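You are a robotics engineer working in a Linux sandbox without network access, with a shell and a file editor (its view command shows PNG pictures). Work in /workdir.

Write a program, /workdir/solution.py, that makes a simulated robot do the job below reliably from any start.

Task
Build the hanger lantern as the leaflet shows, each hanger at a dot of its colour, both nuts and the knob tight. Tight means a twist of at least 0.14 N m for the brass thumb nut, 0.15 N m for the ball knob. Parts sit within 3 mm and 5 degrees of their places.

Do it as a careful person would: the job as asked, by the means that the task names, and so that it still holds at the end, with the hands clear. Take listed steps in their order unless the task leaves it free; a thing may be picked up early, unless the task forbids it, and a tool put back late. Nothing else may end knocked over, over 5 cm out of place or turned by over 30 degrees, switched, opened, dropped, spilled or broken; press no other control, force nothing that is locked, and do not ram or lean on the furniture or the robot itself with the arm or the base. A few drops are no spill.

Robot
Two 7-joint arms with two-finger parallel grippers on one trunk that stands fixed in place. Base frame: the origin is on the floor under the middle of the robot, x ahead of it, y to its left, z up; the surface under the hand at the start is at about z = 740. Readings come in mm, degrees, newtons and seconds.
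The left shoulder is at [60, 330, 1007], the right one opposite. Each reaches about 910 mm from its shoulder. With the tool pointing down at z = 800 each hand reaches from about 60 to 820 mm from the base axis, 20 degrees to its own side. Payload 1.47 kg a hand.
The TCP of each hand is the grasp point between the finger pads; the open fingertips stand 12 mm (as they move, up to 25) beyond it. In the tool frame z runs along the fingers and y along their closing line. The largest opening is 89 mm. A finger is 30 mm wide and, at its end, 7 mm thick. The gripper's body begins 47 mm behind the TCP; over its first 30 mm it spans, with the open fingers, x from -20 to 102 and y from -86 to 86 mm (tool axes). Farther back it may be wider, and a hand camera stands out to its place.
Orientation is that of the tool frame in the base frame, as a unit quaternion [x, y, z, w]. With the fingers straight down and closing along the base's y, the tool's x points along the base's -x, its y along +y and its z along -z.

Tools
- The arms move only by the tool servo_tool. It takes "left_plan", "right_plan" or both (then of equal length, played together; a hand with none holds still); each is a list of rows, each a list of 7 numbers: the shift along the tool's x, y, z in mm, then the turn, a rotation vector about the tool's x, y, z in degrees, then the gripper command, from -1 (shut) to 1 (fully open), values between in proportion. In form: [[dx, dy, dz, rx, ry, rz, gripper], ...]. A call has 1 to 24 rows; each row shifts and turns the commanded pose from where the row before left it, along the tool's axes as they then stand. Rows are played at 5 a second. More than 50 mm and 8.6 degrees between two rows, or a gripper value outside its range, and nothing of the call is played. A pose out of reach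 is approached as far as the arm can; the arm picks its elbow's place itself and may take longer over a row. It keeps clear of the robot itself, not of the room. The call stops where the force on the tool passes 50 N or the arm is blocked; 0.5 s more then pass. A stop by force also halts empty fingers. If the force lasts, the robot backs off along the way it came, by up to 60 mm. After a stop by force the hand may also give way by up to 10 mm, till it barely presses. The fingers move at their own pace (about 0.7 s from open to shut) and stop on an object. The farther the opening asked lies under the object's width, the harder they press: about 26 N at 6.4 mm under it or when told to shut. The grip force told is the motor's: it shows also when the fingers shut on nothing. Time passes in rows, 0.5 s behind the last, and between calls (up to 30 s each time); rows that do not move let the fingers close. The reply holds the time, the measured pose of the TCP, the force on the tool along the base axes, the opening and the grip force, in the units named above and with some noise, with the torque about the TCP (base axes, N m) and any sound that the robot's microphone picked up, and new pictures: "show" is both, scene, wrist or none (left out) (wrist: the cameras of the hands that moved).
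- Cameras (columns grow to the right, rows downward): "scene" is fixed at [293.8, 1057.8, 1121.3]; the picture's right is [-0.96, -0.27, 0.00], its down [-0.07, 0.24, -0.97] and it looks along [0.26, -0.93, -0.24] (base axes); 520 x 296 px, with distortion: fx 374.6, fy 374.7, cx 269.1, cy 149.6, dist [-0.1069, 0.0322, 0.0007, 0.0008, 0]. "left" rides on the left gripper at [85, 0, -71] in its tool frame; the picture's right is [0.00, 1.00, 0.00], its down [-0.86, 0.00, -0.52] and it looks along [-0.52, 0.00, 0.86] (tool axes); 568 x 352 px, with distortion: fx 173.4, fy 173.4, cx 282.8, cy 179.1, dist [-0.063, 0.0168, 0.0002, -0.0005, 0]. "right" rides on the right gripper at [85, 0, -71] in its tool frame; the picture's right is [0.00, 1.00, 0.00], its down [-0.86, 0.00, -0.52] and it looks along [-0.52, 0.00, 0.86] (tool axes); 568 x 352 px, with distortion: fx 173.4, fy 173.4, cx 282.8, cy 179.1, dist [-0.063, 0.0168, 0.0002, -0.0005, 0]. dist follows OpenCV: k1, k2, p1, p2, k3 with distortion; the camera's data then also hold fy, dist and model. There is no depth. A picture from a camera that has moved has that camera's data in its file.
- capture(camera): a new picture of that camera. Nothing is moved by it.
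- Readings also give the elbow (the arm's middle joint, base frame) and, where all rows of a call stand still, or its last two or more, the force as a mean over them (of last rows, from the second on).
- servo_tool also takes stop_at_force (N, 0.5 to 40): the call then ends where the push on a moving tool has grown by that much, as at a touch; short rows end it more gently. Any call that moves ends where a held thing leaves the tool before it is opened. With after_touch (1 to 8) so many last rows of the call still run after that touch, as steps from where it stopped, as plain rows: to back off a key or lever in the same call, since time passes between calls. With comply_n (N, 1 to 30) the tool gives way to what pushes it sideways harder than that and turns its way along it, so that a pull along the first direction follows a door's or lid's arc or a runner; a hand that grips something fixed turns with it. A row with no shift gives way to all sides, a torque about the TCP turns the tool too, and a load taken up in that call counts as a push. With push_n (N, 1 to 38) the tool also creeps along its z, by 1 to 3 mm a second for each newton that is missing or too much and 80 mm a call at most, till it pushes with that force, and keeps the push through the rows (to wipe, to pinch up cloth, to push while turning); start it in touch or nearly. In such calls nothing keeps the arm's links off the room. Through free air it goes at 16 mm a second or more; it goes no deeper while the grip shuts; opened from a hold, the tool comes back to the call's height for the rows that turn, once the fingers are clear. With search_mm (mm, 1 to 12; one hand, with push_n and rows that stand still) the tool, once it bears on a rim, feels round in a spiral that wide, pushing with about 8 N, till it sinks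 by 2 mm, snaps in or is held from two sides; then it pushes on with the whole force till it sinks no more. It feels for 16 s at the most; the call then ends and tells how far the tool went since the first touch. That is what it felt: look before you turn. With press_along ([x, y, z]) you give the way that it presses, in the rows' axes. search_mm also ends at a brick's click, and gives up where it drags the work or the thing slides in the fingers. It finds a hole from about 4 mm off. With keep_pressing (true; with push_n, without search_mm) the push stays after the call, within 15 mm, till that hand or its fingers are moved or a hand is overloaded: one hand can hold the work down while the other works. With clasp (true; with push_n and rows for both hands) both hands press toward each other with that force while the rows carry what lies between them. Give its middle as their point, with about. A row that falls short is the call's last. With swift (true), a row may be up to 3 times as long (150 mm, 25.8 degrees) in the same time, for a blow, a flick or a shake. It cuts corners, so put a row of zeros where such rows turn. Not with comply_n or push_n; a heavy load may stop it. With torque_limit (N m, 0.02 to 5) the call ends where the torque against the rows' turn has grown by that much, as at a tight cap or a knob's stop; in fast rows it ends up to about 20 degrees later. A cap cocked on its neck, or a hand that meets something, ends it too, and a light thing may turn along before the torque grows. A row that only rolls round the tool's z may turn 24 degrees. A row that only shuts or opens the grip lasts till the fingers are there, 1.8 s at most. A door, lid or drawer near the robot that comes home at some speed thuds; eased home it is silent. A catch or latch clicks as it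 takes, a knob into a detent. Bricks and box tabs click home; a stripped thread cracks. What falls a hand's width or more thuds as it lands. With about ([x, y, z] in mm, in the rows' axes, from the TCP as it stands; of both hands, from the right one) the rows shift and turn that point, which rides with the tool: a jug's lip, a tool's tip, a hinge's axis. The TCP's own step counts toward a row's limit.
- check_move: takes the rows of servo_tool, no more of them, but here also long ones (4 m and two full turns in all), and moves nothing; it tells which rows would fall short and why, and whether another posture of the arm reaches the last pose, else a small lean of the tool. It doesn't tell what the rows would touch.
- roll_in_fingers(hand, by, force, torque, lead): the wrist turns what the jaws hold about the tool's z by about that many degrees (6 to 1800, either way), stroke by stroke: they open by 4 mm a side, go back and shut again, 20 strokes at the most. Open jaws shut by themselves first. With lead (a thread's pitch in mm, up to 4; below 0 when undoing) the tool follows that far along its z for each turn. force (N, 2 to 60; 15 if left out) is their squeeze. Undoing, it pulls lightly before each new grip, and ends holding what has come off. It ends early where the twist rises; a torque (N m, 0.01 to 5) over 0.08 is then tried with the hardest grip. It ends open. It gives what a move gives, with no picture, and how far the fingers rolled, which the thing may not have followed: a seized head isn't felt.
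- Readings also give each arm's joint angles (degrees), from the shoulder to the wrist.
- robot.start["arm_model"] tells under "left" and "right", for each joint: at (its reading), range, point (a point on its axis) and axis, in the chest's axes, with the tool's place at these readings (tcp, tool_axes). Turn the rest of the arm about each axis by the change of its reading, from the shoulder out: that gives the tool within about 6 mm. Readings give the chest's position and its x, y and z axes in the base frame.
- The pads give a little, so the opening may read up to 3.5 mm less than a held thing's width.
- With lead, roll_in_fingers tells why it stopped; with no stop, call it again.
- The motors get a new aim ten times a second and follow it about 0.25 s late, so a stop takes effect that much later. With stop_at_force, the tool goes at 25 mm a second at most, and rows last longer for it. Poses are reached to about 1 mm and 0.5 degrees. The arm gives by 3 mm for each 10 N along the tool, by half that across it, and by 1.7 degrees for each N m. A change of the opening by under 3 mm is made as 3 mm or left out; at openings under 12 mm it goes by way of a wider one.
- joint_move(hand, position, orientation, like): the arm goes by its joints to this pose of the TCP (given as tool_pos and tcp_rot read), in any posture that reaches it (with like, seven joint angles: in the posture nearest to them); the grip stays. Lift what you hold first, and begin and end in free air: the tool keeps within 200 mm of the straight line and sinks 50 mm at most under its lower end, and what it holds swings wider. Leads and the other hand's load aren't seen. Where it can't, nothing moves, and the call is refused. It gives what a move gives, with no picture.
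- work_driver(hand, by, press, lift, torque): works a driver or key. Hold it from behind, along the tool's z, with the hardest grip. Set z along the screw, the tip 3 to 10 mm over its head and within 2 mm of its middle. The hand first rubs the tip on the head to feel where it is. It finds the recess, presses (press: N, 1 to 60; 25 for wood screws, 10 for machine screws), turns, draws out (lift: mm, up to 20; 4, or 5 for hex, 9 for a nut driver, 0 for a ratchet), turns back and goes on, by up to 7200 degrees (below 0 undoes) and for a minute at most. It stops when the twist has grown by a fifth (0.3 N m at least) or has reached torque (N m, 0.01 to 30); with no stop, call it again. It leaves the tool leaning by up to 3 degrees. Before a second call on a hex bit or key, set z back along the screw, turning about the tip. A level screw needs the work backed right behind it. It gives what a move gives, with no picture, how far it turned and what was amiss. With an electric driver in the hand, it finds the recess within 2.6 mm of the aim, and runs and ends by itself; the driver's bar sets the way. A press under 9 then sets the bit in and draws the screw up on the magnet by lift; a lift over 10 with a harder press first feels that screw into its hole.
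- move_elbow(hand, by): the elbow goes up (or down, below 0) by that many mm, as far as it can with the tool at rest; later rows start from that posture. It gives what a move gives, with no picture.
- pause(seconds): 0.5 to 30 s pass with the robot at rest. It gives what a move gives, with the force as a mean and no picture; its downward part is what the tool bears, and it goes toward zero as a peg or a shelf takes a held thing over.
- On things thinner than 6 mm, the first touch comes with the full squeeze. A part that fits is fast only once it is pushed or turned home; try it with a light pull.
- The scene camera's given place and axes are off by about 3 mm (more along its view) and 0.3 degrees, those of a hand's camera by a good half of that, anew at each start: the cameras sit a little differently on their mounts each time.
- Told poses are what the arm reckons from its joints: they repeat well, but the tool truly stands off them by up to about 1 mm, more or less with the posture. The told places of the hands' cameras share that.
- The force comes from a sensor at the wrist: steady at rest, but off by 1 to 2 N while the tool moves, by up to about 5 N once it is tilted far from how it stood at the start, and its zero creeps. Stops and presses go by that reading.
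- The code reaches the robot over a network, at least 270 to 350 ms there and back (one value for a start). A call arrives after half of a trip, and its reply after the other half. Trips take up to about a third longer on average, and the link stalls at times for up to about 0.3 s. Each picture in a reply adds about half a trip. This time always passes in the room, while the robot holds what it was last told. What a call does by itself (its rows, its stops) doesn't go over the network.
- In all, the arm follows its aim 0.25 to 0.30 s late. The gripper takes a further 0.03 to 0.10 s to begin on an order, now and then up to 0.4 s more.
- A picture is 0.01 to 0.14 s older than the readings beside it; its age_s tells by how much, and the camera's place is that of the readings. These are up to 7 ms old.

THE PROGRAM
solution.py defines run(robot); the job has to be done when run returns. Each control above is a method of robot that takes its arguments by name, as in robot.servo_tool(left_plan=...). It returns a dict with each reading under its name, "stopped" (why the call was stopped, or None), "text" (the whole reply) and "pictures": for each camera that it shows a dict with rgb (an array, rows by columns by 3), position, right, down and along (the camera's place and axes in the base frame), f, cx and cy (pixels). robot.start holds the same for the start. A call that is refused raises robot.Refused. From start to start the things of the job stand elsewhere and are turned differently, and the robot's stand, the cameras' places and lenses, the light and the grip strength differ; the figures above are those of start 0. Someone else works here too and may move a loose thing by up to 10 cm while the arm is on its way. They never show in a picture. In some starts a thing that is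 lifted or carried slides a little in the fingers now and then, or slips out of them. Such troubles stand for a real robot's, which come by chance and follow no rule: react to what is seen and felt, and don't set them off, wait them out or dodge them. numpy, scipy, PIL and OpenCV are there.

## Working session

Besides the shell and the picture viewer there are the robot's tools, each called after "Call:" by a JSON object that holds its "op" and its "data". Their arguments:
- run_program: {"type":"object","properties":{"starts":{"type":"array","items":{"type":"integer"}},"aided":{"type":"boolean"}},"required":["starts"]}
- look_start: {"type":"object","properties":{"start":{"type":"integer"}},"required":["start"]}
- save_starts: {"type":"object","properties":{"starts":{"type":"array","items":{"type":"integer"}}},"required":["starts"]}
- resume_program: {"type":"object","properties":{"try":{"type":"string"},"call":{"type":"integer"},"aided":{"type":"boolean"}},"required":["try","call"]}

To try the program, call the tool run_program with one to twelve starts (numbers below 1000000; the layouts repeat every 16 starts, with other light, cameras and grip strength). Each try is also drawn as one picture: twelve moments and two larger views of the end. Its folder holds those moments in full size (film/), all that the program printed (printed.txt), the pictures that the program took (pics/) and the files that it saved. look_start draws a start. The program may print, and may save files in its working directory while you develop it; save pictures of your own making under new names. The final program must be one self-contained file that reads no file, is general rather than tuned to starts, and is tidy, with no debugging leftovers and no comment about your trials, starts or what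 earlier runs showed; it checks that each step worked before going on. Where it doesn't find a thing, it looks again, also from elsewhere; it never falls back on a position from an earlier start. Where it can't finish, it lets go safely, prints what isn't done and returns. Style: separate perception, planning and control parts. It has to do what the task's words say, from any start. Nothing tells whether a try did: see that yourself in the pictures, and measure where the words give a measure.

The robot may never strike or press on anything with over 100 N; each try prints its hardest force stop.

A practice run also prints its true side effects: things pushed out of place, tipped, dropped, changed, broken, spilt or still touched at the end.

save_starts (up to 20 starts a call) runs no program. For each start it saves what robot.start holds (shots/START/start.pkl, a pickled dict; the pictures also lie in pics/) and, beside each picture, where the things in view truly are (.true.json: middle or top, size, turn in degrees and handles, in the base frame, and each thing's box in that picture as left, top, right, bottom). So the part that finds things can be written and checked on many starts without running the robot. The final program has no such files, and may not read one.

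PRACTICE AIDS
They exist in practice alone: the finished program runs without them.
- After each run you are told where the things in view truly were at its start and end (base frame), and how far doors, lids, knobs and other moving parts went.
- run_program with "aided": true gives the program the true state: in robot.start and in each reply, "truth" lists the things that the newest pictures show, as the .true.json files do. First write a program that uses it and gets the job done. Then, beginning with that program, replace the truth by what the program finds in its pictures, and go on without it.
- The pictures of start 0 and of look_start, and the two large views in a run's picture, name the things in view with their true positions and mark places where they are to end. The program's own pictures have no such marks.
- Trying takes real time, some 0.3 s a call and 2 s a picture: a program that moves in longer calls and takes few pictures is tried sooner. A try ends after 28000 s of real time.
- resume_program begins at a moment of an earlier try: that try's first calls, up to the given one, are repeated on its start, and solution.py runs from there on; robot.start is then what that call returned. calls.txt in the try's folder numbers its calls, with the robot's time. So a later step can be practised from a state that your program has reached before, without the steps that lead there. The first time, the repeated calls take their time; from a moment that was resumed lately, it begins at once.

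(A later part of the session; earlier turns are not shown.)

```bash
cd /workdir && cat src/10_geometry.py src/20_solids.py src/25_parts.py src/27_kinds.py
```

```text
"""Builds the hanger lantern: candle, sleeve, beads, disc, nuts, hangers, lid and knob.

Lengths are in mm, angles in degrees, forces in N, all in the robot's base frame unless said otherwise.
"""
import copy
import heapq
from dataclasses import dataclass, field, replace
from functools import partial
from itertools import product

import cv2
import numpy as np
from scipy.ndimage import gaussian_filter1d, maximum_filter
from scipy.optimize import least_squares
from scipy.spatial.transform import Rotation


class Trouble(Exception):
    """A step did not go as it should."""


class Slipped(Trouble):
    """A held part has left the fingers."""


# ======================================================================================================
# Geometry
# ======================================================================================================

X, Y, Z = np.eye(3)


def rot(axis, degrees):
    return Rotation.from_rotvec(np.asarray(axis, float) * np.radians(degrees)).as_matrix()


def rotvec(matrix):
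    return Rotation.from_matrix(matrix).as_rotvec(degrees=True)


def heading(azimuth):
    return np.array([np.cos(np.radians(azimuth)), np.sin(np.radians(azimuth)), 0.0])


def azimuth_of(vector):
    return float(np.degrees(np.arctan2(vector[1], vector[0])))


def wrap(angle, period=360.0):
    return (angle + period / 2) % period - period / 2


def unit(vectors):
    return vectors / (np.linalg.norm(vectors, axis=-1, keepdims=True) + 1e-12)


def flat(vector):
    return np.asarray(vector, float) * [1, 1, 0]


def pointing(axis):
    """The least turn that takes z to the axis."""
    return rot(unit(np.cross(Z, axis) + 1e-9 * X), np.degrees(np.arccos(np.clip(axis[2], -1, 1))))


def lean(azimuth, tilt):
    """Tool axes with the fingers down, tilted toward the azimuth, and the camera on that side."""
    return rot(Z, azimuth) @ rot(Y, -tilt) @ np.diag([1.0, -1.0, -1.0])


@dataclass(frozen=True, eq=False)
class Pose:
    p: np.ndarray
    R: np.ndarray = field(default_factory=lambda: np.eye(3))

    def __matmul__(self, other):
        if isinstance(other, Pose):
            return Pose(self.p + self.R @ other.p, self.R @ other.R)
        return np.asarray(other, float) @ self.R.T + self.p

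    def __add__(self, shift):
        return Pose(self.p + shift, self.R)

    def __sub__(self, shift):
        return Pose(self.p - shift, self.R)

    @property
    def inv(self):
        return Pose(-self.R.T @ self.p, self.R.T)

    @property
    def yaw(self):
        return azimuth_of(self.R[:, 0])

    @property
    def tilt(self):
        return float(np.degrees(np.arccos(np.clip(self.R[2, 2], -1, 1))))

    def turned(self, matrix, about):
        return Pose(about + matrix @ (self.p - about), matrix @ self.R)

    def toward(self, other, share):
        turn = rotvec(self.R.T @ other.R)
        return Pose(self.p + share * (other.p - self.p), self.R @ rot(turn, share))


def upright(position, yaw=0.0):
    return Pose(np.asarray(position, float), rot(Z, yaw))



@dataclass(frozen=True, eq=False)
class Solid:
    """A box, or a cylinder along z, given by its middle and half its size."""

    pose: Pose
    half: np.ndarray
    round: bool = False

    def at(self, pose):
        return replace(self, pose=pose @ self.pose)

    def distance(self, points):
        local = np.abs(self.pose.inv @ points)
        if self.round:
            local[..., 0], local[..., 1] = np.hypot(local[..., 0], local[..., 1]), -1e3
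        over = local - self.half
        return np.linalg.norm(np.maximum(over, 0), axis=-1) + np.minimum(over.max(-1), 0)

    def hides(self, eye, points, grown):
        """Whether the solid, grown by so much, stands between the eye and each of the points."""
        origin, half = self.pose.inv @ eye, self.half + grown
        ray = (points - eye) @ self.pose.R + 1e-9
        low, high = np.sort([(-half - origin) / ray, (half - origin) / ray], axis=0)
        enter, leave = np.maximum(low.max(-1), 0), np.minimum(high.min(-1), 1)
        if self.round:
            square = (ray[..., :2] ** 2).sum(-1)
            nearest = -(ray[..., :2] @ origin[:2]) / square
            chord = np.sqrt(np.maximum(nearest ** 2 - (origin[:2] @ origin[:2] - half[0] ** 2) / square, 0))
            enter, leave = np.maximum(enter, nearest - chord), np.minimum(leave, nearest + chord)
        return enter < leave

    def skin(self, step):
        """Points on the surface, no farther apart than the step."""
        grid = np.stack(np.meshgrid(*[np.linspace(-1, 1, int(np.ceil(2 * h / step)) + 1) for h in self.half]), -1)
        grid = grid[np.abs(grid).max(-1) == 1]
        if self.round:
            grid[:, :2] = unit(grid[:, :2]) * np.abs(grid[:, :2]).max(-1, keepdims=True)
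        return self.pose @ (grid * self.half)


def box(xs, ys, zs):
    low, high = np.sort([xs, ys, zs], axis=1).T
    return Solid(Pose((low + high) / 2), (high - low) / 2)


def drum(radius, low, high, at=(0, 0)):
    return Solid(upright([*at, (low + high) / 2]), np.array([radius, radius, (high - low) / 2]), True)


def ring(radius, z, at=(0, 0), step=4.0):
    """Edge marks round a level circle. A mark is a point and the edge's direction there."""
    angles = np.linspace(0, 2 * np.pi, int(np.clip(2 * np.pi * radius / step, 10, 64)), endpoint=False)
    out = np.stack([np.cos(angles), np.sin(angles), 0 * angles], -1)
    return np.stack([radius * out + [*at, z], np.cross(Z, out)], 1)


def lines(*corners, step=4.0):
    """Edge marks along straight lines from corner to corner."""
    marks = []
    for a, b in zip(np.array(corners[:-1], float), np.array(corners[1:], float)):
        count = int(np.clip(np.linalg.norm(b - a) / step, 1, 10))
        marks += [(a + (b - a) * (i + 1) / (count + 1), unit(b - a)) for i in range(count)]
    return np.array(marks)


def carried(marks, pose):
    return np.stack([pose @ marks[:, 0], marks[:, 1] @ pose.R.T], 1)


@dataclass(frozen=True, eq=False)
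class Shape:
    """What a thing looks like and the room it takes, in its own frame.

    Sharp edges are listed. The flanks of posts, the rims of balls (radius, height, from and to which height) and
    the mouths of a bore (radius, height, facing up or down) follow from where the eye is.
    """

    edges: tuple = ()
    posts: tuple = ()
    balls: tuple = ()
    mouths: tuple = ()
    bulk: tuple = ()

    @property
    def solids(self):
        return [*self.posts, *self.bulk]

    @property
    def middle(self):
        return np.mean([solid.pose.p for solid in self.solids], 0)

    def outline(self, eye):
        """The edge marks that the thing itself doesn't hide from the eye."""
        marks = list(self.edges)
        for post in self.posts:
            away = flat(eye - post.pose.p)
            share = post.half[0] / (np.linalg.norm(away) + 1e-9)
            for side in (-1, 1) if share < 0.7 else ():
                flank = post.pose.p + post.half[0] * heading(azimuth_of(away) + side * np.degrees(np.arccos(share)))
                marks.append(lines(flank - post.half[2] * Z, flank + post.half[2] * Z))
        for radius, z, (low, high) in self.balls:
            toward = unit(eye - z * Z)
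            share = radius / np.linalg.norm(eye - z * Z)
            facing = Pose(z * Z + share * radius * toward, pointing(toward))
            rim = carried(ring(radius * np.sqrt(1 - share ** 2), 0, step=2.5), facing)
            marks.append(rim[(rim[:, 0, 2] > low) & (rim[:, 0, 2] < high)])
        marks += [ring(radius, z, step=1.5) for radius, z, way in self.mouths if way * unit(eye - z * Z)[2] > 0.25]
        marks = np.concatenate(marks)
        return marks[~hidden(eye, marks[:, 0], self.solids, -0.4)]


def hidden(eye, points, solids, grown):
    return np.any([np.zeros(points.shape[:-1], bool)] + [solid.hides(eye, points, grown) for solid in solids], 0)


# ======================================================================================================
# The kit and the gripper. A part's origin is the middle of its underside.
# ======================================================================================================

STATIONS = 22.5 + 45 * np.arange(8)
POST_PLACES = (-46.0, 46.0)
BASE_TOP, POST_TOP, ROD_TIP = 28.0, 206.0, 242.0
DISC_SEAT, DISC_TOP, HUB_TOP, STUD_TIP = 222.0, 8.6, 34.0, 66.0
HANGER_RADIUS, HANGER_SEAT, HANGER_LENGTH = 69.5, 4.0, 250.0
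DOT_RADIUS = 82.1
CANDLE_SEAT, SLEEVE_SEAT, LID_SEAT, KNOB_SEAT = 16.0, 22.0, 244.0, 278.0
PITCH, THREAD_LEAD_IN = 1.0, 4.0


def round_about(marks):
    return np.concatenate([carried(marks, upright(0 * Z, angle)) for angle in STATIONS])


def hanger_shape():
    def mirrored(points):
        return points + [(x, HANGER_LENGTH - z) for x, z in points[::-1]]

    def on_faces(points):
        return [lines(*[(x, y, z) for x, z in points], step=8) for y in (-4.8, 4.8)]

    def strut(a, b):
        a, b = np.insert(a, 1, 0.0), np.insert(b, 1, 0.0)
        return Solid(Pose((a + b) / 2, pointing(unit(b - a))), np.array([5, 4.8, np.linalg.norm(b - a) / 2]))

    edges = on_faces(mirrored([(7.7, 6), (7.7, 24), (46.2, 87.5), (58, 101), (73.5, 112), (81, 119.5), (82.8, 124.9)]))
    edges += on_faces(mirrored([(-0.3, 35), (54, 124.9)]))
    bulk = [box((54, 73), (-4.8, 4.8), (112, 138)), box((73, 82.5), (-4.8, 4.8), (120, 130))]
    for end, inward in ((0, 1), (HANGER_LENGTH, -1)):
        edges += on_faces([(-7.7, end + 6 * inward), (-7.7, end + 31 * inward)])
        edges.append(lines(*[(5.3 * x, 4.7 * y, end + 0.3 * inward)
                             for x, y in ((-1, -1), (1, -1), (1, 1), (-1, 1), (-1, -1))], step=2))
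        bulk += [box((-7.7, 7.7), (-4.8, 4.8), (end + inward, end + 32 * inward)),
                 strut((3.8, end + 29 * inward), (59.0, end + 120 * inward))]
    return Shape(tuple(edges), (drum(3.3, 32, 218, at=(-4.5, 0)),), bulk=tuple(bulk))


BASE = Shape(
    (ring(89, BASE_TOP), ring(30.1, BASE_TOP), round_about(ring(4.8, BASE_TOP, at=(DOT_RADIUS, 0))),
     round_about(lines(*[(x, y, BASE_TOP) for x, y in ((75, -5.3), (59.6, -5.3), (59.6, 5.3), (75, 5.3))])),
     *[ring(5.9, POST_TOP, at=(0, y)) for y in POST_PLACES], *[ring(1.8, ROD_TIP, at=(0, y)) for y in POST_PLACES]),
    (*[drum(5.9, BASE_TOP, POST_TOP, at=(0, y)) for y in POST_PLACES],
     *[drum(2.6, POST_TOP, ROD_TIP - 1, at=(0, y)) for y in POST_PLACES]),
    bulk=(drum(89, 0, BASE_TOP),))
CANDLE = Shape((ring(22.3, 100), ring(19, 100), ring(22.3, 0)), (drum(22.3, 0, 100),), bulk=(drum(4, 100, 114),))
SLEEVE = Shape((ring(29.1, 135), ring(26.7, 135), ring(29.1, 0)), (drum(29.1, 0, 135),))
BEAD = Shape(balls=((10.6, 8, (-0.3, 16.3)),), mouths=((3.3, 16, 1), (6.8, 16, 1), (3.3, 0, -1), (6.8, 0, -1)),
             bulk=(drum(6.5, 0, 16), drum(9.5, 5, 11)))
NUT = Shape((ring(9.4, 11.6, step=2.5), ring(9.7, 1, step=2.5)), (drum(9.7, 1, 11.4),), mouths=((3.1, 12, 1),))
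DISC = Shape(
    (round_about(lines(*[(x, y, DISC_TOP) for x, y in (
        (70.1, -29), (74.5, -7.3), (70.5, -5.6), (58.5, -5.6), (58.5, 5.6), (70.5, 5.6), (74.5, 7.3), (70.1, 29))],
        step=6)), ring(12, HUB_TOP), ring(12, DISC_TOP), ring(1.9, STUD_TIP)),
    (drum(12, DISC_TOP, HUB_TOP), drum(2.6, HUB_TOP, STUD_TIP - 1)), bulk=(drum(75, 0, DISC_TOP),))
DISC_HOLES = Shape(tuple(ring(3.5, DISC_TOP, at=(0, y)) for y in POST_PLACES), bulk=DISC.posts)
HANGER = hanger_shape()
LID = Shape((ring(79.5, 13.6), ring(67.6, 13.6), ring(83.7, 0.4), ring(15.3, 33), ring(3.1, 33)),
            (drum(15.3, 15, 33),), bulk=(drum(79, 2, 13.6), drum(83.5, 0, 1)))
KNOB = Shape(balls=((13.6, 19, (9, 40)),), bulk=(drum(6, 0, 30), drum(11, 11, 27)))

# What stands round the jig, in the frame of the base as it is found.
TABLE_LEVEL = -9.0
JIG = [box((91, 105), (-52, 52), (0, 16)).at(upright(0 * Z, yaw)) for yaw in (0, 90, 180, 270)]
RAILS = [box((x - 6, x + 6), (268, 430), (0, 8)) for x in (-135, -65)]
RACK = box((-22, 22), (-36, 36), (-HANGER_SEAT, 24))
TABLE = box((-225, 700), (-700, 900), (-70, TABLE_LEVEL))
BOARD = box((-190, 160), (-450, 440), (TABLE_LEVEL, 0))
LEAFLET = box((0, 170), (110, 550), (0, 340)).at(Pose(np.array([215, 0, TABLE_LEVEL]), rot(Y, 30)))
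SHELVES = box((-900, -200), (-900, -595), (-700, 1200))
PARTS_AREA, RACKS_AREA = box((-250, 210), (30, 540), (0, 140)), box((-210, 110), (-440, -190), (0, 258))

# A hand's camera in the tool frame.
MOUNT = Pose(np.array([85.05, 0, -70.3]), rot(Y, -31.16) @ rot(Z, 90))
FULLY_OPEN = 89.0


def fingertip(gap):
    """How far the fingertips stand beyond the TCP."""
    return np.sqrt(55 ** 2 - (gap / 2 - 9) ** 2) - 30.0


def gripper(gap):
    """The gripper in the tool frame: fingers first, the camera's housing last."""
    tip, inner = fingertip(gap), gap / 2
    solids = []
    for side in (-1, 1):
        solids += [box((-15.5, 15.5), side * (inner + np.array([0, 7.3])), (tip - 42, tip)),
                   box((-8, 8), side * (inner + np.array([7, 14.3])), (tip - 42, tip - 11)),
                   box((-12, 12), side * (inner + np.array([5, 24])), (tip - 60, tip - 38)),
                   box((-12, 12), (side * 10, side * (52 + 0.38 * gap)), (-70, tip - 55))]
    return solids + [box((-20, 38), (-52, 52), (-150, -47)), box((-55, -20), (-17, 17), (-117, -80)),
                     box((-38, 38), (-38, 38), (-170, -90)), box((38, 90), (-13, 13), (-130, -85)),
                     box((72, 102), (-13, 13), (-95, -62))]


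def finger_shape(side, opened):
    """The edges of one finger that a hand's camera sees. The origin is the middle of the pad's end."""
    strokes = [((15.65, 2.5, -1.9), (15.65, 6.3, -1.9)), ((15.65, 6.85, -3), (15.65, 6.85, -14)),
               ((7.6, 9, -11), (7.6, 13, -11)), ((7.6, 13.85, -12), (7.6, 13.85, -29))]
    if opened:
        strokes += [((13, 0, -0.3), (-13, 0, -0.3)), ((-15.65, 0, -5), (-15.65, 0, -35))]
    return Shape(tuple(lines(*np.array(stroke) * [1, side, 1], step=1.5) for stroke in strokes))


@dataclass(frozen=True, eq=False)
class Look:
    """How a kind of part is told in pictures."""

    shape: Shape
    paint: str
    spots: np.ndarray                     # points of the part that show its paint
    lies: tuple = (upright(0 * Z),)       # the ways it may rest, over the board's level
    sketch: Shape = None                  # an outline that all these have in common, on the first one's level
    doubt: tuple = (3, 3, 3, 0.01, 0.01, 0.01)
    key: Shape = None                     # edges that tell its turn where the outline doesn't


def lying(azimuth, height, middle):
    """A part on its side, with the point that far along its axis at the height."""
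    axes = rot(Z, azimuth) @ rot(Y, 90)
    return Pose(height * Z - axes @ (middle * Z), axes)


BASE_LOOK = Look(BASE, "wood", ring(45, BASE_TOP)[:, 0], tuple(upright(0 * Z, yaw) for yaw in range(0, 180, 5)),
                 Shape((ring(89, BASE_TOP), ring(30.1, BASE_TOP))), (3, 3, 3, 0.01, 0.01, 3))
CANDLE_LOOK = Look(CANDLE, "pale", ring(14, 94)[:, 0])
SLEEVE_LOOK = Look(SLEEVE, "pale", ring(27, 130)[:, 0])
BEAD_LOOK = Look(BEAD, "wood", ring(6, 12)[:, 0],
                 tuple(pose + level * Z for level in (0, TABLE_LEVEL)
                       for pose in (upright(0 * Z), *[lying(azimuth, 10.5, 8) for azimuth in range(0, 180, 20)])),
                 Shape(balls=((10.5, 5, (-20, 20)),)))
NUT_LOOK = Look(NUT, "brass", ring(6.5, 11)[:, 0])
DISC_LOOK = Look(DISC, "wood", ring(35, DISC_TOP)[:, 0],
                 tuple(Pose(7 * Z, slope @ rot(Z, yaw)) for yaw in (0, 11, 22, 34)
                       for slope in (np.eye(3), *[rot(heading(azimuth), 11) for azimuth in range(0, 360, 60)])),
                 Shape((ring(75, DISC_TOP, step=9), ring(12, HUB_TOP), ring(12, DISC_TOP)), DISC.posts),
                 (3, 3, 5, 5, 5, 6), DISC_HOLES)
LID_LOOK = Look(LID, "pale", ring(45, 14)[:, 0], doubt=(3, 3, 3, 2, 2, 0.01))
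KNOB_LOOK = Look(KNOB, "teal", ring(6, 24)[:, 0])
HANGER_LOOKS = [Look(HANGER, paint, lines((0, 0, 250), (0, 0, 222), (40, 0, 160), step=12)[:, 0],
                     (upright(HANGER_SEAT * Z),), doubt=(3, 3, 0.6, 1.2, 1.2, 3)) for paint in ("yellow", "teal")]

OPEN_BY, LIFT, PAD = 15.0, 38.0, 15.65
SPANNER_GAP, SPANNER_TRAIL, SPANNER_SLACK = 74.0, 33.0, 12.0
ALL_ROUND = tuple(range(0, 360, 15))


@dataclass(frozen=True, eq=False)
class Kind:
    """How a kind of part is taken and set in its seat."""

    name: str
    look: Look
    seats: tuple                          # in the lantern's frame
    width: float                          # what the fingers read on it
    floor: float                          # how low on it the fingertips go
    entry: float                          # how far over its seat it meets what guides it in
    stops: tuple                          # where to look on the way in: behind, to the right of and over the seat
    leans: tuple = (0, 5, 10, 16, 24, 35)
    sides: tuple = ALL_ROUND              # the azimuths at which it can be gripped
    turns: tuple = ALL_ROUND              # the turns with which it fits its seat
    aheads: tuple = (8,)                  # how far past its axis leaning fingers may go
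    clear: float = 45.0                   # how far back along the fingers the hand is clear of it
    release: float = 6.0                  # how much the fingers open to let it go
    shy: float = 0.0                      # how far the hand moves to its right meanwhile
    reversible: float = 0.0               # its height, if either end may be up
    torque: float = 0.0                   # what makes it tight, if it has a thread

    @property
    def shape(self):
        return self.look.shape

    @property
    def count(self):
        return 4 if self.shape is HANGER else len(self.seats)

    @property
    def small(self):
        return max(solid.half.max() for solid in self.shape.solids) < 20

    @property
    def rest(self):
        """How far over its seat it comes to rest when it is set down."""
        return self.entry - THREAD_LEAD_IN if self.torque else 0.0

    def grip(self, azimuth, tilt, ahead=8):
        """The tool's pose in the part's frame."""
        axes = lean(azimuth, tilt)
        tip = np.clip(0.4 * tilt, -8, ahead) * heading(azimuth) + (self.floor + PAD * abs(axes[2, 0])) * Z
        return Pose(tip - fingertip(self.width) * axes[:, 2], axes)


def seats_at(height, places=(0,)):
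    return tuple(upright([0, y, height]) for y in places)


SOCKETS = tuple(upright(HANGER_RADIUS * heading(station) + HANGER_SEAT * Z, station) for station in STATIONS)
CANDLES = Kind("candle", CANDLE_LOOK, seats_at(CANDLE_SEAT), 44.7, 45, 12, ((80, 0, 26), (0, 0, 18)), (45, 55, 38),
               aheads=(-1,), clear=65, release=5)
SLEEVES = Kind("sleeve", SLEEVE_LOOK, seats_at(SLEEVE_SEAT), 57.7, 96, 6, ((80, 0, 120), (0, 0, 120), (0, 0, 13)),
               (78, 70, 85), aheads=(2,), clear=65, release=4, reversible=135)
BEADS = Kind("bead", BEAD_LOOK, seats_at(POST_TOP, POST_PLACES), 20.6, 2, 36, ((0, 0, 54), (0, 0, 41)), reversible=16)
DISCS = Kind("disc", DISC_LOOK, seats_at(DISC_SEAT), 24.1, 11, 20, ((100, 0, 36), (0, 0, 25)), turns=(0, 180), clear=65)
NUTS = Kind("nut", NUT_LOOK, seats_at(DISC_SEAT + DISC_TOP, POST_PLACES), 19.9, 2, 11.4, ((0, 0, 30), (0, 0, 16)),
            reversible=12, torque=0.14)
YELLOWS, TEALS = (Kind(f"{look.paint} hanger", look, SOCKETS, 15.9, 229.6, 24, ((0, 60, LIFT), (0, 22, 31), (0, 0, 30)),
                       (20, 26, 14, 32), (90,), (0,), aheads=(7, -3), clear=40, release=4.5, shy=2)
                  for look in HANGER_LOOKS)
LIDS = Kind("lid", LID_LOOK, seats_at(LID_SEAT), 31.9, 17, 32, ((105, 0, 56), (0, 0, 51), (0, 0, 47)))
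KNOBS = Kind("knob", KNOB_LOOK, seats_at(KNOB_SEAT), 27.0, 11, 10, ((0, 0, 28), (0, 0, 15)), torque=0.15)

LOOSE_KINDS, HANGER_KINDS = (SLEEVES, CANDLES, LIDS, DISCS, KNOBS, NUTS, BEADS), (YELLOWS, TEALS)
LEAFLET_ORDER = (CANDLES, SLEEVES, BEADS, DISCS, NUTS, YELLOWS, TEALS, LIDS, KNOBS)
```

```bash
cd /workdir && cat src/30_vision.py src/32_find.py src/34_track.py src/40_kin.py src/42_bench.py
```

```text
# ======================================================================================================
# Perception
# ======================================================================================================

@dataclass(frozen=True, eq=False)
class Lens:
    """How a camera truly sits against its told place."""

    seat: Pose = upright(0 * Z)


def camera_pose(picture):
    left, _, right = np.linalg.svd(np.array([picture[axis] for axis in ("right", "down", "along")], float).T)
    return Pose(np.array(picture["position"], float), left @ right)


def sample(image, pixels):
    pixels = pixels.astype(np.float32)
    return cv2.remap(image, pixels[..., 0], pixels[..., 1], cv2.INTER_LINEAR)


class View:
    """A hand camera's picture, with the tool's pose and the fingers' opening at that moment."""

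    def __init__(self, picture, lens, mount, gap):
        self.picture, self.lens, self.gap = picture, lens, gap
        self.told = camera_pose(picture)
        self.tool = self.told @ mount.inv
        self.rgb = np.asarray(picture["rgb"], np.float32)[..., :3]
        self.light = 255 * (self.rgb / 255) ** 2.2
        self.grain = self._grain()
        self.free = self._free()

    @property
    def pose(self):
        return self.told @ self.lens.seat

    def through(self, lens):
        view = copy.copy(self)
        view.lens = lens
        return view

    def project(self, points):
        local = self.pose.inv @ points
        x, y = np.moveaxis(np.clip(local[..., :2] / np.maximum(local[..., 2:], 1e-3), -3, 3), -1, 0)
        k1, k2, p1, p2, k3 = self.picture["dist"]
        r2 = x * x + y * y
        gain = 1 + r2 * (k1 + r2 * (k2 + r2 * k3))
        u = x * gain + 2 * p1 * x * y + p2 * (r2 + 2 * x * x)
        v = y * gain + 2 * p2 * x * y + p1 * (r2 + 2 * y * y)
        return np.stack([self.picture["f"] * u + self.picture["cx"], self.picture["fy"] * v + self.picture["cy"]], -1)

    def _grain(self):
        """The direction of the edge at each pixel, as a doubled angle, with a length of 1 where it is sharp."""
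        level = cv2.GaussianBlur(200 * np.log(self.rgb + 40), (0, 0), 0.6)
        du, dv = (cv2.Scharr(level, cv2.CV_32F, *order, scale=1 / 32) for order in ((1, 0), (0, 1)))
        uu, vv, uv = (du * du).sum(-1), (dv * dv).sum(-1), (du * dv).sum(-1)
        angle = np.arctan2(2 * uv, uu - vv) / 2
        pixels, aside = np.dstack(np.indices(uu.shape)[::-1]), 2.5 * np.dstack([np.cos(angle), np.sin(angle)])
        shading = np.minimum(sample(uu + vv, pixels + aside), sample(uu + vv, pixels - aside))
        return np.dstack([uu - vv, 2 * uv]) / (uu + vv + 4 * shading + 7.0 ** 2)[..., None]

    def _free(self):
        """1 where the picture shows more than the gripper and its own border."""
        free = np.zeros(self.rgb.shape[:2], np.float32)
        free[4:-4, 4:-4] = 1
        for solid in gripper(self.gap)[:9]:
            points = self.tool @ solid.skin(20)
            points = points[(self.pose.inv @ points)[:, 2] > 15]
            cv2.fillConvexPoly(free, cv2.convexHull(self.project(points).round().astype(np.int32)), 0)
        return free

    def unhidden(self, marks, others):
        solids = [solid.at(self.tool) for solid in gripper(self.gap)[:9]]
        inside = np.abs(self.project(marks[:, 0]) / self.rgb.shape[1::-1] - 0.5).max(-1) < 0.485
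        return inside & ~hidden(self.pose.p, marks[:, 0], solids, 1.2) & ~hidden(self.pose.p, marks[:, 0], others, 0.3)

    def across(self, points, directions):
        """Where edge marks fall in the picture, and the unit vectors across them."""
        pixels = self.project(points)
        return pixels, unit(self.project(points + 0.1 * directions) - pixels)[..., ::-1] * [1, -1]

    def agreement(self, pixels, normals, grain):
        doubled = np.stack([normals[..., 0] ** 2 - normals[..., 1] ** 2, 2 * normals.prod(-1)], -1)
        return (sample(grain, pixels) * doubled).sum(-1)

    def snap(self, marks, reach):
        """The picture's edge nearest to each mark: its pixel, the direction across it, and how clear it is."""
        pixels, normals = self.across(marks[:, 0], marks[:, 1])
        steps = np.arange(-reach - 2, reach + 2.1, 0.25)
        line = pixels[:, None] + steps[:, None] * normals[:, None]
        profile = np.mean([sample(self.light, line + shift * normals[:, None, ::-1] * [1, -1])
                           for shift in (-0.7, 0, 0.7)], 0)
        slope = 4 * np.linalg.norm(gaussian_filter1d(profile, 2.4, axis=1, order=1), axis=-1)
        slope /= 2.2 * (profile.mean((1, 2))[:, None] / 255 + 0.01) ** 0.545
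        peaks = np.sqrt(slope) * np.exp(-0.5 * (steps / reach) ** 2) * (np.abs(steps) <= reach)
        peaks *= (slope >= np.roll(slope, 1, 1)) & (slope >= np.roll(slope, -1, 1))
        rows, best = np.arange(len(marks)), np.clip(peaks.argmax(1), 1, len(steps) - 2)
        before, top, after = (slope[rows, best + i] for i in (-1, 0, 1))
        offsets = steps[best] + 0.25 * np.clip((before - after) / (2 * (before - 2 * top + after) - 1e-9), -1, 1)
        found = pixels + offsets[:, None] * normals
        aligned = self.agreement(found[None], normals[None], self.grain)[0] > 0.1
        return found, normals, (peaks[rows, best] > 0) * aligned * np.clip((top - 2.5) / 8, 0, 1)

    def colours(self, points):
        if not len(points):
            return np.zeros((0, 3))
        pixels = self.project(points)[None]
        return sample(self.rgb, pixels)[0][sample(self.free, pixels)[0] > 0.99]


def visible(view, shape, pose, others=()):
    """The shape's edge marks, in its own frame, that the view can show."""
    marks = shape.outline(pose.inv @ view.pose.p)
    return marks if others is None else marks[view.unhidden(carried(marks, pose), others)]


def nudged(pose, change):
    """The pose shifted by the first three numbers and turned about its origin by the next three."""
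    return Pose(pose.p + change[:3], rot(change[3:6], 1) @ pose.R)


def adjust(scene, doubt, reaches):
    """The numbers, each near zero within its doubt, that lay scene(numbers) best on the pictures' edges.

    A scene is a list of (view, shape, pose, solids in the way); None for the last leaves out the gripper too.
    """
    doubt = np.asarray(doubt, float)
    scaled = np.zeros(len(doubt))
    for reach in reaches:
        matches = []
        for view, shape, pose, others in scene(scaled * doubt):
            marks = visible(view, shape, pose, others)
            matches.append((marks[:, 0], *view.snap(carried(marks, pose), reach)) if len(marks) else None)

        def misfit(trial):
            off = np.concatenate([np.zeros(0)] + [
                ((view.project(pose @ match[0]) - match[1]) * match[2]).sum(-1) * np.sqrt(match[3])
                for (view, _, pose, _), match in zip(scene(trial * doubt), matches) if match])
            soft = 0.2 * reach
            return np.r_[np.sign(off) * soft * np.sqrt(np.log1p((off / soft) ** 2)) / 0.4, trial]

        scaled = least_squares(misfit, scaled, max_nfev=12).x
    return scaled * doubt


def fit(views, shape, guess, doubt, others=(), reaches=(4, 3, 2, 1.5)):
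    """The pose near the guess at which the shape lies on the pictures' edges."""
    return nudged(guess, adjust(lambda change: [(view, shape, nudged(guess, change), others) for view in views],
                                doubt, reaches))


def support(views, shape, pose, others=()):
    """How much of the shape's outline the pictures show at this pose, from about 0 to 1."""
    total, count = 0.0, 12
    for view in views:
        marks = carried(visible(view, shape, pose, others), pose)
        if len(marks):
            total += view.agreement(*view.across(marks[None, :, 0], marks[None, :, 1]), view.grain).sum()
            count += len(marks)
    return total / count


def scan(views, shape, pose, span, step, blur, tile=24):
    """The places round the pose, on its level and best first, where the pictures show the shape's outline."""
    count = tile * np.ceil(2 * np.broadcast_to(span, 2) / (tile * step)).astype(int)
    shifts = step * np.stack(np.meshgrid(*[np.arange(n) - (n - 1) / 2 for n in count], [0], indexing="ij"), -1)[:, :, 0]
    total, weight = np.zeros((2, *count))
    for view in views:
        grain = cv2.GaussianBlur(view.grain, (0, 0), blur) * view.free[..., None]
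        for i, j in np.ndindex(*count // tile):
            part = np.s_[i * tile:(i + 1) * tile, j * tile:(j + 1) * tile]
            middle = shifts[part].mean((0, 1))
            marks = carried(visible(view, shape, pose + middle, None), pose)
            marks = marks[np.unique(np.linspace(0, len(marks) - 1, 70).astype(int))]
            normals = view.across(marks[:, 0] + middle, marks[:, 1])[1]
            pixels = view.project(marks[:, 0] + shifts[part].reshape(-1, 1, 3))
            total[part] += view.agreement(pixels, normals, grain).mean(-1).reshape(tile, tile)
            weight[part] += sample(view.free, pixels).mean(-1).reshape(tile, tile)
    score = total / (weight + 0.4)
    peaks = np.argwhere((score == maximum_filter(score, int(16 / step))) & (score > 0.05))
    return sorted([(score[i, j], pose + shifts[i, j]) for i, j in peaks], key=lambda peak: -peak[0])


def calibrate(views, base):
    """A camera's true seat, from views of the fingers and of the base. Also gives the base's pose."""
    openings = sorted({round(view.gap / 8) for view in views})
    fingers = {(side, opened): finger_shape(side, opened) for side in (-1, 1) for opened in (False, True)}

    def scene(numbers):
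        lens, place, things = Lens(nudged(upright(0 * Z), numbers)), nudged(base, numbers[6:12]), []
        for view, sag in zip(views, numbers[12 + len(openings):].reshape(-1, 3)):
            view = view.through(lens)
            inner = (view.gap / 2 + 0.45 if view.gap > 3 else -0.7) + numbers[12 + openings.index(round(view.gap / 8))]
            things.append((view, BASE, place + sag, ()))
            things += [(view, fingers[side, view.gap > 20], view.tool @ upright([0, side * inner, fingertip(view.gap)]),
                        None) for side in (-1, 1)]
        return things

    doubt = [1.7, 1.7, 2.5, 0.2, 0.2, 0.2, 4, 4, 4, 0.05, 0.05, 2] + [0.2] * len(openings) + [0.5] * 3 * len(views)
    numbers = adjust(scene, doubt, (6, 4, 3, 2, 1.5))
    return Lens(nudged(upright(0 * Z), numbers)), nudged(base, numbers[6:12])


FAINT, LIKELY, CERTAIN = 0.12, 0.3, 0.45
PAINTS = {"wood": ((0.17, -0.29), (0.25, -0.35), (0.33, -0.6), (0.25, -0.22)), "pale": ((0.02, -0.08),),
          "yellow": ((0.0, -0.33), (0.04, -0.55), (0.15, -0.85), (0.3, -1.3)), "teal": ((-0.35, -0.04), (-1.2, 0.0))}


def paint_share(views, points, paint, others=()):
    """The share of the points that show the paint. Brass is yellow, or white where it glares."""
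    colours = np.concatenate([view.colours(points[~hidden(view.pose.p, points, others, 1)]) for view in views]) + 8
    tints = np.log(colours[:, [0, 2]] / colours[:, [1]])
    distances = [np.linalg.norm(tints[:, None] - samples, axis=-1).min(1) for samples in PAINTS.values()]
    names = np.array(list(PAINTS))[np.argmin(distances, 0)]
    shown = (names == "yellow") | (colours.min(1) > 235) if paint == "brass" else names == paint
    return shown.sum() / (len(shown) + 1)


def likeness(views, look, pose, others=()):
    """How surely the pictures show the part at this pose, from 0 to 1."""
    painted = paint_share(views, pose @ look.spots, look.paint, others)
    return support(views, look.shape, pose, others) * min(1.0, 2 * painted)


def settle(views, look, place, others=()):
    """The part's pose near a place on the board's level, in the way of resting that fits best."""
    guesses = [look.lies[0] + place]
    if len(look.lies) > 1:
        tries = [scan(views, look.shape, lie + place, 12, 1.5, 0.6, tile=16)[:1] for lie in look.lies]
        guesses = [pose for _, pose in tries[0] + sorted(sum(tries[1:], []), key=lambda peak: -peak[0])[:3]] or guesses
    poses = [fit(views, look.shape, guess, look.doubt, others) for guess in guesses]
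    best = max(poses, key=lambda pose: support(views, look.shape, pose, others))
    if best.tilt > 45:
        turned = [best.turned(rot(Z, yaw), best @ look.shape.middle) for yaw in range(0, 360, 4)]
        best = fit(views, look.shape, max(turned, key=lambda pose: support(views, look.shape, pose, others)),
                   look.doubt, others)
    turned = [best @ upright(0 * Z, yaw) for yaw in (0, 45, 90, 135)]
    return max(turned, key=lambda pose: support(views, look.key, pose)) if look.key else best


def search(views, look, middle, span, count=1, others=()):
    """Up to so many poses of the part in an area round the middle, the surest first."""
    level = look.lies[0].p
    peaks = scan(views, look.sketch or look.shape, upright(middle + level), span, 3, 1.2)
    found = []
    for _, peak in peaks[:60]:
        heart = peak @ look.spots.mean(0)
        taken = [*others, *[solid.at(pose) for _, pose in found for solid in look.shape.solids]]
        if (all(solid.distance(heart) > 7 for solid in taken)
                and paint_share(views, peak @ look.spots, look.paint, others) > 0.3):
            pose = settle(views, look, peak.p - level, others)
            apart = all(solid.distance(pose @ look.spots.mean(0)) > 7 for solid in taken)
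            found.append((apart * likeness(views, look, pose, others), pose))
        if len(found) > count + 2 or sum(score > CERTAIN for score, _ in found) >= count:
            break
    return sorted([pair for pair in found if pair[0] > LIKELY], key=lambda pair: -pair[0])[:count]


def track_lantern(views, bench, held=(), turns=(0,)):
    """The lantern's pose and its disc's play, near what the bench has or turned from that by one of the turns."""
    parts = [(BASE, None, bench.things([BASE]))]
    parts += [(piece.kind.shape, piece.seat, bench.things([piece])) for piece in bench.fitted(DISCS, LIDS)]

    def scene(lantern, play):
        return [(view, shape, lantern @ play @ seat if seat else lantern, [*others, *held])
                for view in views for shape, seat, others in parts]

    def fitted(turn):
        def poses(numbers):
            return (nudged(upright(bench.lantern.p, bench.lantern.yaw + turn), numbers),
                    nudged(bench.play, np.insert(numbers[6:], 2, [0, 0, 0])))

        doubt = (1.5, 1.5, 0.8, 0.2, 0.2, 1.5, 0.3, 0.3, 0.3)
        return poses(adjust(lambda numbers: scene(*poses(numbers)), doubt, (5, 3, 2, 1.5)))

    return max(map(fitted, turns), key=lambda pair: sum(support([view], *rest) for view, *rest in scene(*pair)))


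def track_hold(view, kind, hold, others):
    """The held part's pose in the tool frame, and whether it has left the given one.

    Between the pads it may slide down, and swing about the closing line.
    """
    pads = (fingertip(kind.width) - 10) * Z
    down = unit(view.tool.R[2] * [-1, 0, -1])
    ways = np.array([np.cross(Y, down), Y, down]).T
    sag, sway = (0.25, 0.7) if kind.small else (1.0, 2.0)

    def fitted(slide, swing, doubt):
        def moved(numbers):
            swung = hold.turned(rot(numbers[3:6] + swing * Y, 1), pads) + ways @ (numbers[:3] + slide * Z)
            return swung @ upright(0 * Z, numbers[6])

        pose = moved(adjust(lambda numbers: [(view, kind.shape, view.tool @ moved(numbers), others)],
                            (*doubt, 0.3, sway, 0.3, 2), (4, 3, 2, 1.5)))
        return support([view], kind.shape, view.tool @ pose, others), pose

    firm = fitted(0, 0, (0.7, 0.15, sag))
    slid = max([fitted(slide, swing * sway, (0.3, 0.15, 2))
                for slide, swing in ((3, 0), (7, 0), (12, 0), (0, -2.5), (0, 2.5))], key=lambda pair: pair[0])
    return (slid[1], True) if slid[0] > firm[0] + 0.08 else (firm[1], False)


def dot_paints(views, base):
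    """The paint of the dot at each of the base's stations. Yellow and teal take turns, and yellow is the redder."""
    dots = base @ [DOT_RADIUS * heading(station) + BASE_TOP * Z for station in STATIONS]
    colours = [np.concatenate([view.colours(dots[first::2]) for view in views]) + 8 for first in (0, 1)]
    even, odd = (np.median(np.log(some[:, 0] / some[:, 2])) for some in colours)
    if not abs(even - odd) > 0.15:
        raise Trouble("the colours of the dots are not clear")
    return 4 * (["yellow", "teal"] if even > odd else ["teal", "yellow"])


# ======================================================================================================
# Planning
# ======================================================================================================

class Kinematics:
    """One arm's joints. All methods take any number of leading axes."""

    STRAIGHT, GIRTH = 23.0, 60.0
    SEEDS = np.array([[0, 10, 0, 100, *wrist] for wrist in
                      ((0, 60, 0), (-90, 60, 110), (90, 60, -110), (0, -50, 0), (60, -70, -40), (-60, -70, 40))], float)

    def __init__(self, start, side):
        model = start["arm_model"][side]
        chest = Pose(np.array(start["chest position"], float), np.array(start["chest axes"], float).T)
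        self.zero = np.array(model["at"], float)
        self.limits = np.array(model["range"], float)
        self.points = chest @ model["point"]
        self.axes = unit(np.array(model["axis"]) @ chest.R.T)
        self.tool = chest @ Pose(np.array(model["tcp"], float), np.array(model["tool_axes"], float).T)
        self.cross = np.cross(np.eye(3), self.axes[:, None])
        self.shoulder = self.points[0]

    def forward(self, q):
        """Tool position and axes, and a point on each joint's axis with its direction."""
        angles = np.radians(q - self.zero)[..., None, None]
        turns = np.eye(3) + np.sin(angles) * self.cross + (1 - np.cos(angles)) * (self.cross @ self.cross)
        turn, shift = np.broadcast_to(np.eye(3), q.shape[:-1] + (3, 3)), np.zeros(3)
        points, axes = [], []
        for joint in range(7):
            points.append(turn @ self.points[joint] + shift)
            axes.append(turn @ self.axes[joint])
            turn = turn @ turns[..., joint, :, :]
            shift = points[-1] - turn @ self.points[joint]
        return turn @ self.tool.p + shift, turn @ self.tool.R, np.stack(points, -2), np.stack(axes, -2)

    def pose(self, q):
        return Pose(*self.forward(np.asarray(q, float))[:2])

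    def inverse(self, position, axes, seed, rounds=30):
        """Joint angles near the seed, with its upper-arm roll, and whether they reach the pose."""
        q = np.array(seed, float)
        for _ in range(rounds):
            at, facing, points, joints = self.forward(q)
            twist = rotvec((axes @ facing.swapaxes(-1, -2)).reshape(-1, 3, 3)).reshape(at.shape)
            error = np.concatenate([position - at, 200 * np.radians(twist)], -1)
            jacobian = np.concatenate([np.cross(joints, at[..., None, :] - points), 200 * joints], -1)
            jacobian[..., 2, :] = 0
            normal = jacobian.swapaxes(-1, -2) @ jacobian + 9 * np.eye(6)
            step = np.degrees(jacobian @ np.linalg.solve(normal, error[..., None]))[..., 0]
            q += step * np.minimum(1, 25 / (np.abs(step).max(-1, keepdims=True) + 1e-9))
            q[..., 3] = np.maximum(q[..., 3], self.STRAIGHT + 1)
        q[..., [4, 6]] = wrap(q[..., [4, 6]])
        return q, np.linalg.norm(error, axis=-1) < 0.5

    def postures(self, position, axes):
        """Elbow-up joint angles for each of the wrist's ways of reaching the poses."""
        seeds = np.broadcast_to(self.SEEDS, position.shape[:-1] + self.SEEDS.shape).copy()
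        wrist = position - 247 * axes[..., 2] - self.shoulder
        seeds[..., 0] = self.axes[0, 2] * np.degrees(np.arctan2(wrist[..., 1], wrist[..., 0]))[..., None]
        return self.inverse(position[..., None, :], axes[..., None, :, :], seeds)

    def room(self, q):
        """How far the joints are from their ends, a stretched elbow and a straight wrist."""
        ends = np.minimum(q - self.limits[:, 0], self.limits[:, 1] - q).min(-1)
        return np.minimum.reduce([ends, q[..., 3] - self.STRAIGHT, np.abs(q[..., 5]) + 5])

    def links(self, q):
        """The middles of balls that cover the arm from the shoulder to the flange."""
        _, facing, points, axes = self.forward(q)
        shoulder, top, elbow, wrist, flange = (points[..., joint, :] for joint in (1, 2, 3, 4, 6))
        corner = wrist + axes[..., 4, :] * ((elbow - wrist) * axes[..., 4, :]).sum(-1, keepdims=True)
        forearm = [corner + share * (wrist - corner) for share in np.linspace(0, 1, 7)]
        return np.stack([(shoulder + top) / 2, top, elbow, elbow - 65 * axes[..., 3, :], *forearm,
                         flange - 55 * facing[..., 2]], -2)


@dataclass(eq=False)
class Piece:
    """One part. Once it is fitted it has a seat, which is a pose in the lantern's frame."""

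    kind: Kind
    pose: Pose
    seat: Pose = None
    tight: bool = False

    @property
    def solids(self):
        return [solid.at(self.pose) for solid in self.kind.shape.solids]

    @property
    def heart(self):
        return self.pose @ self.kind.look.spots.mean(0)

    def grips(self, tilt, ahead):
        """Pairs of its pose, with either end up if it lies on its side, and the tool's pose in that frame."""
        kind = self.kind
        if self.pose.tilt < 45:
            return [(self.pose, kind.grip(side, tilt, ahead)) for side in kind.sides]
        ends = [self.pose] + [self.pose @ Pose(kind.reversible * Z, rot(X, 180))] * bool(kind.reversible)
        middle = (kind.floor + 6) * Z
        return [(end, end.inv @ upright(end @ middle - middle, azimuth_of(end.R[:, 2])) @ kind.grip(side, way * tilt))
                for end in ends for side in (0, 180) for way in (1, -1)]


class Bench:
    """What is known of where things are."""

    def __init__(self, site):
        self.site = self.lantern = site
        self.play = upright(0 * Z)
        self.pieces, self.racks, self.parked, self.dots = [], [], {}, {}
        self.unseen = [box((-450, 350), (-600, 600), (0, 258))]

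    def loose(self, *kinds):
        return [piece for piece in self.pieces if not piece.seat and piece.kind in kinds]

    def fitted(self, *kinds):
        return [piece for piece in self.pieces if piece.seat and piece.kind in kinds]

    def place_of(self, kind, seat):
        """Where a seat is. What rides on the disc or leans in its slots shares the disc's play."""
        low, high, slot = self.lantern @ seat, self.lantern @ self.play @ seat, DISC_SEAT * Z
        if kind in HANGER_KINDS:
            return low.turned(rot(np.cross(Z, high @ slot - low @ slot) / DISC_SEAT, np.degrees(1)), low.p)
        return high if kind in (DISCS, LIDS, KNOBS) else low

    def free_seats(self, kind):
        taken = [piece.seat.p for piece in self.fitted(kind)]
        seats = [seat for seat in kind.seats if not any(np.allclose(seat.p, place) for place in taken)]
        return [seat for seat in seats if kind not in HANGER_KINDS or self.dots[seat] == kind.look.paint]

    def set_lantern(self, lantern, play):
        self.lantern, self.play = lantern, play
        for piece in self.pieces:
            if piece.seat:
                piece.pose = self.place_of(piece.kind, piece.seat)

    def built(self, but=()):
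        fitted = [solid for piece in self.pieces if piece.seat and piece not in but for solid in piece.solids]
        return fitted + [solid.at(self.lantern) for solid in BASE.solids if BASE not in but]

    def around(self, but=()):
        loose = [solid for piece in self.pieces if not piece.seat and piece not in but for solid in piece.solids]
        return loose + self.racks + [solid.at(self.site) for solid in JIG + RAILS]

    def things(self, but=()):
        return self.built(but) + self.around(but)

    def obstacles(self, arm, but=()):
        """All that is in an arm's way, with the other arm where it rests."""
        room = [solid.at(self.site) for solid in (TABLE, BOARD, LEAFLET, SHELVES, *self.unseen)]
        return self.things(but) + room + sum((body for other, body in self.parked.items() if other is not arm), [])
```

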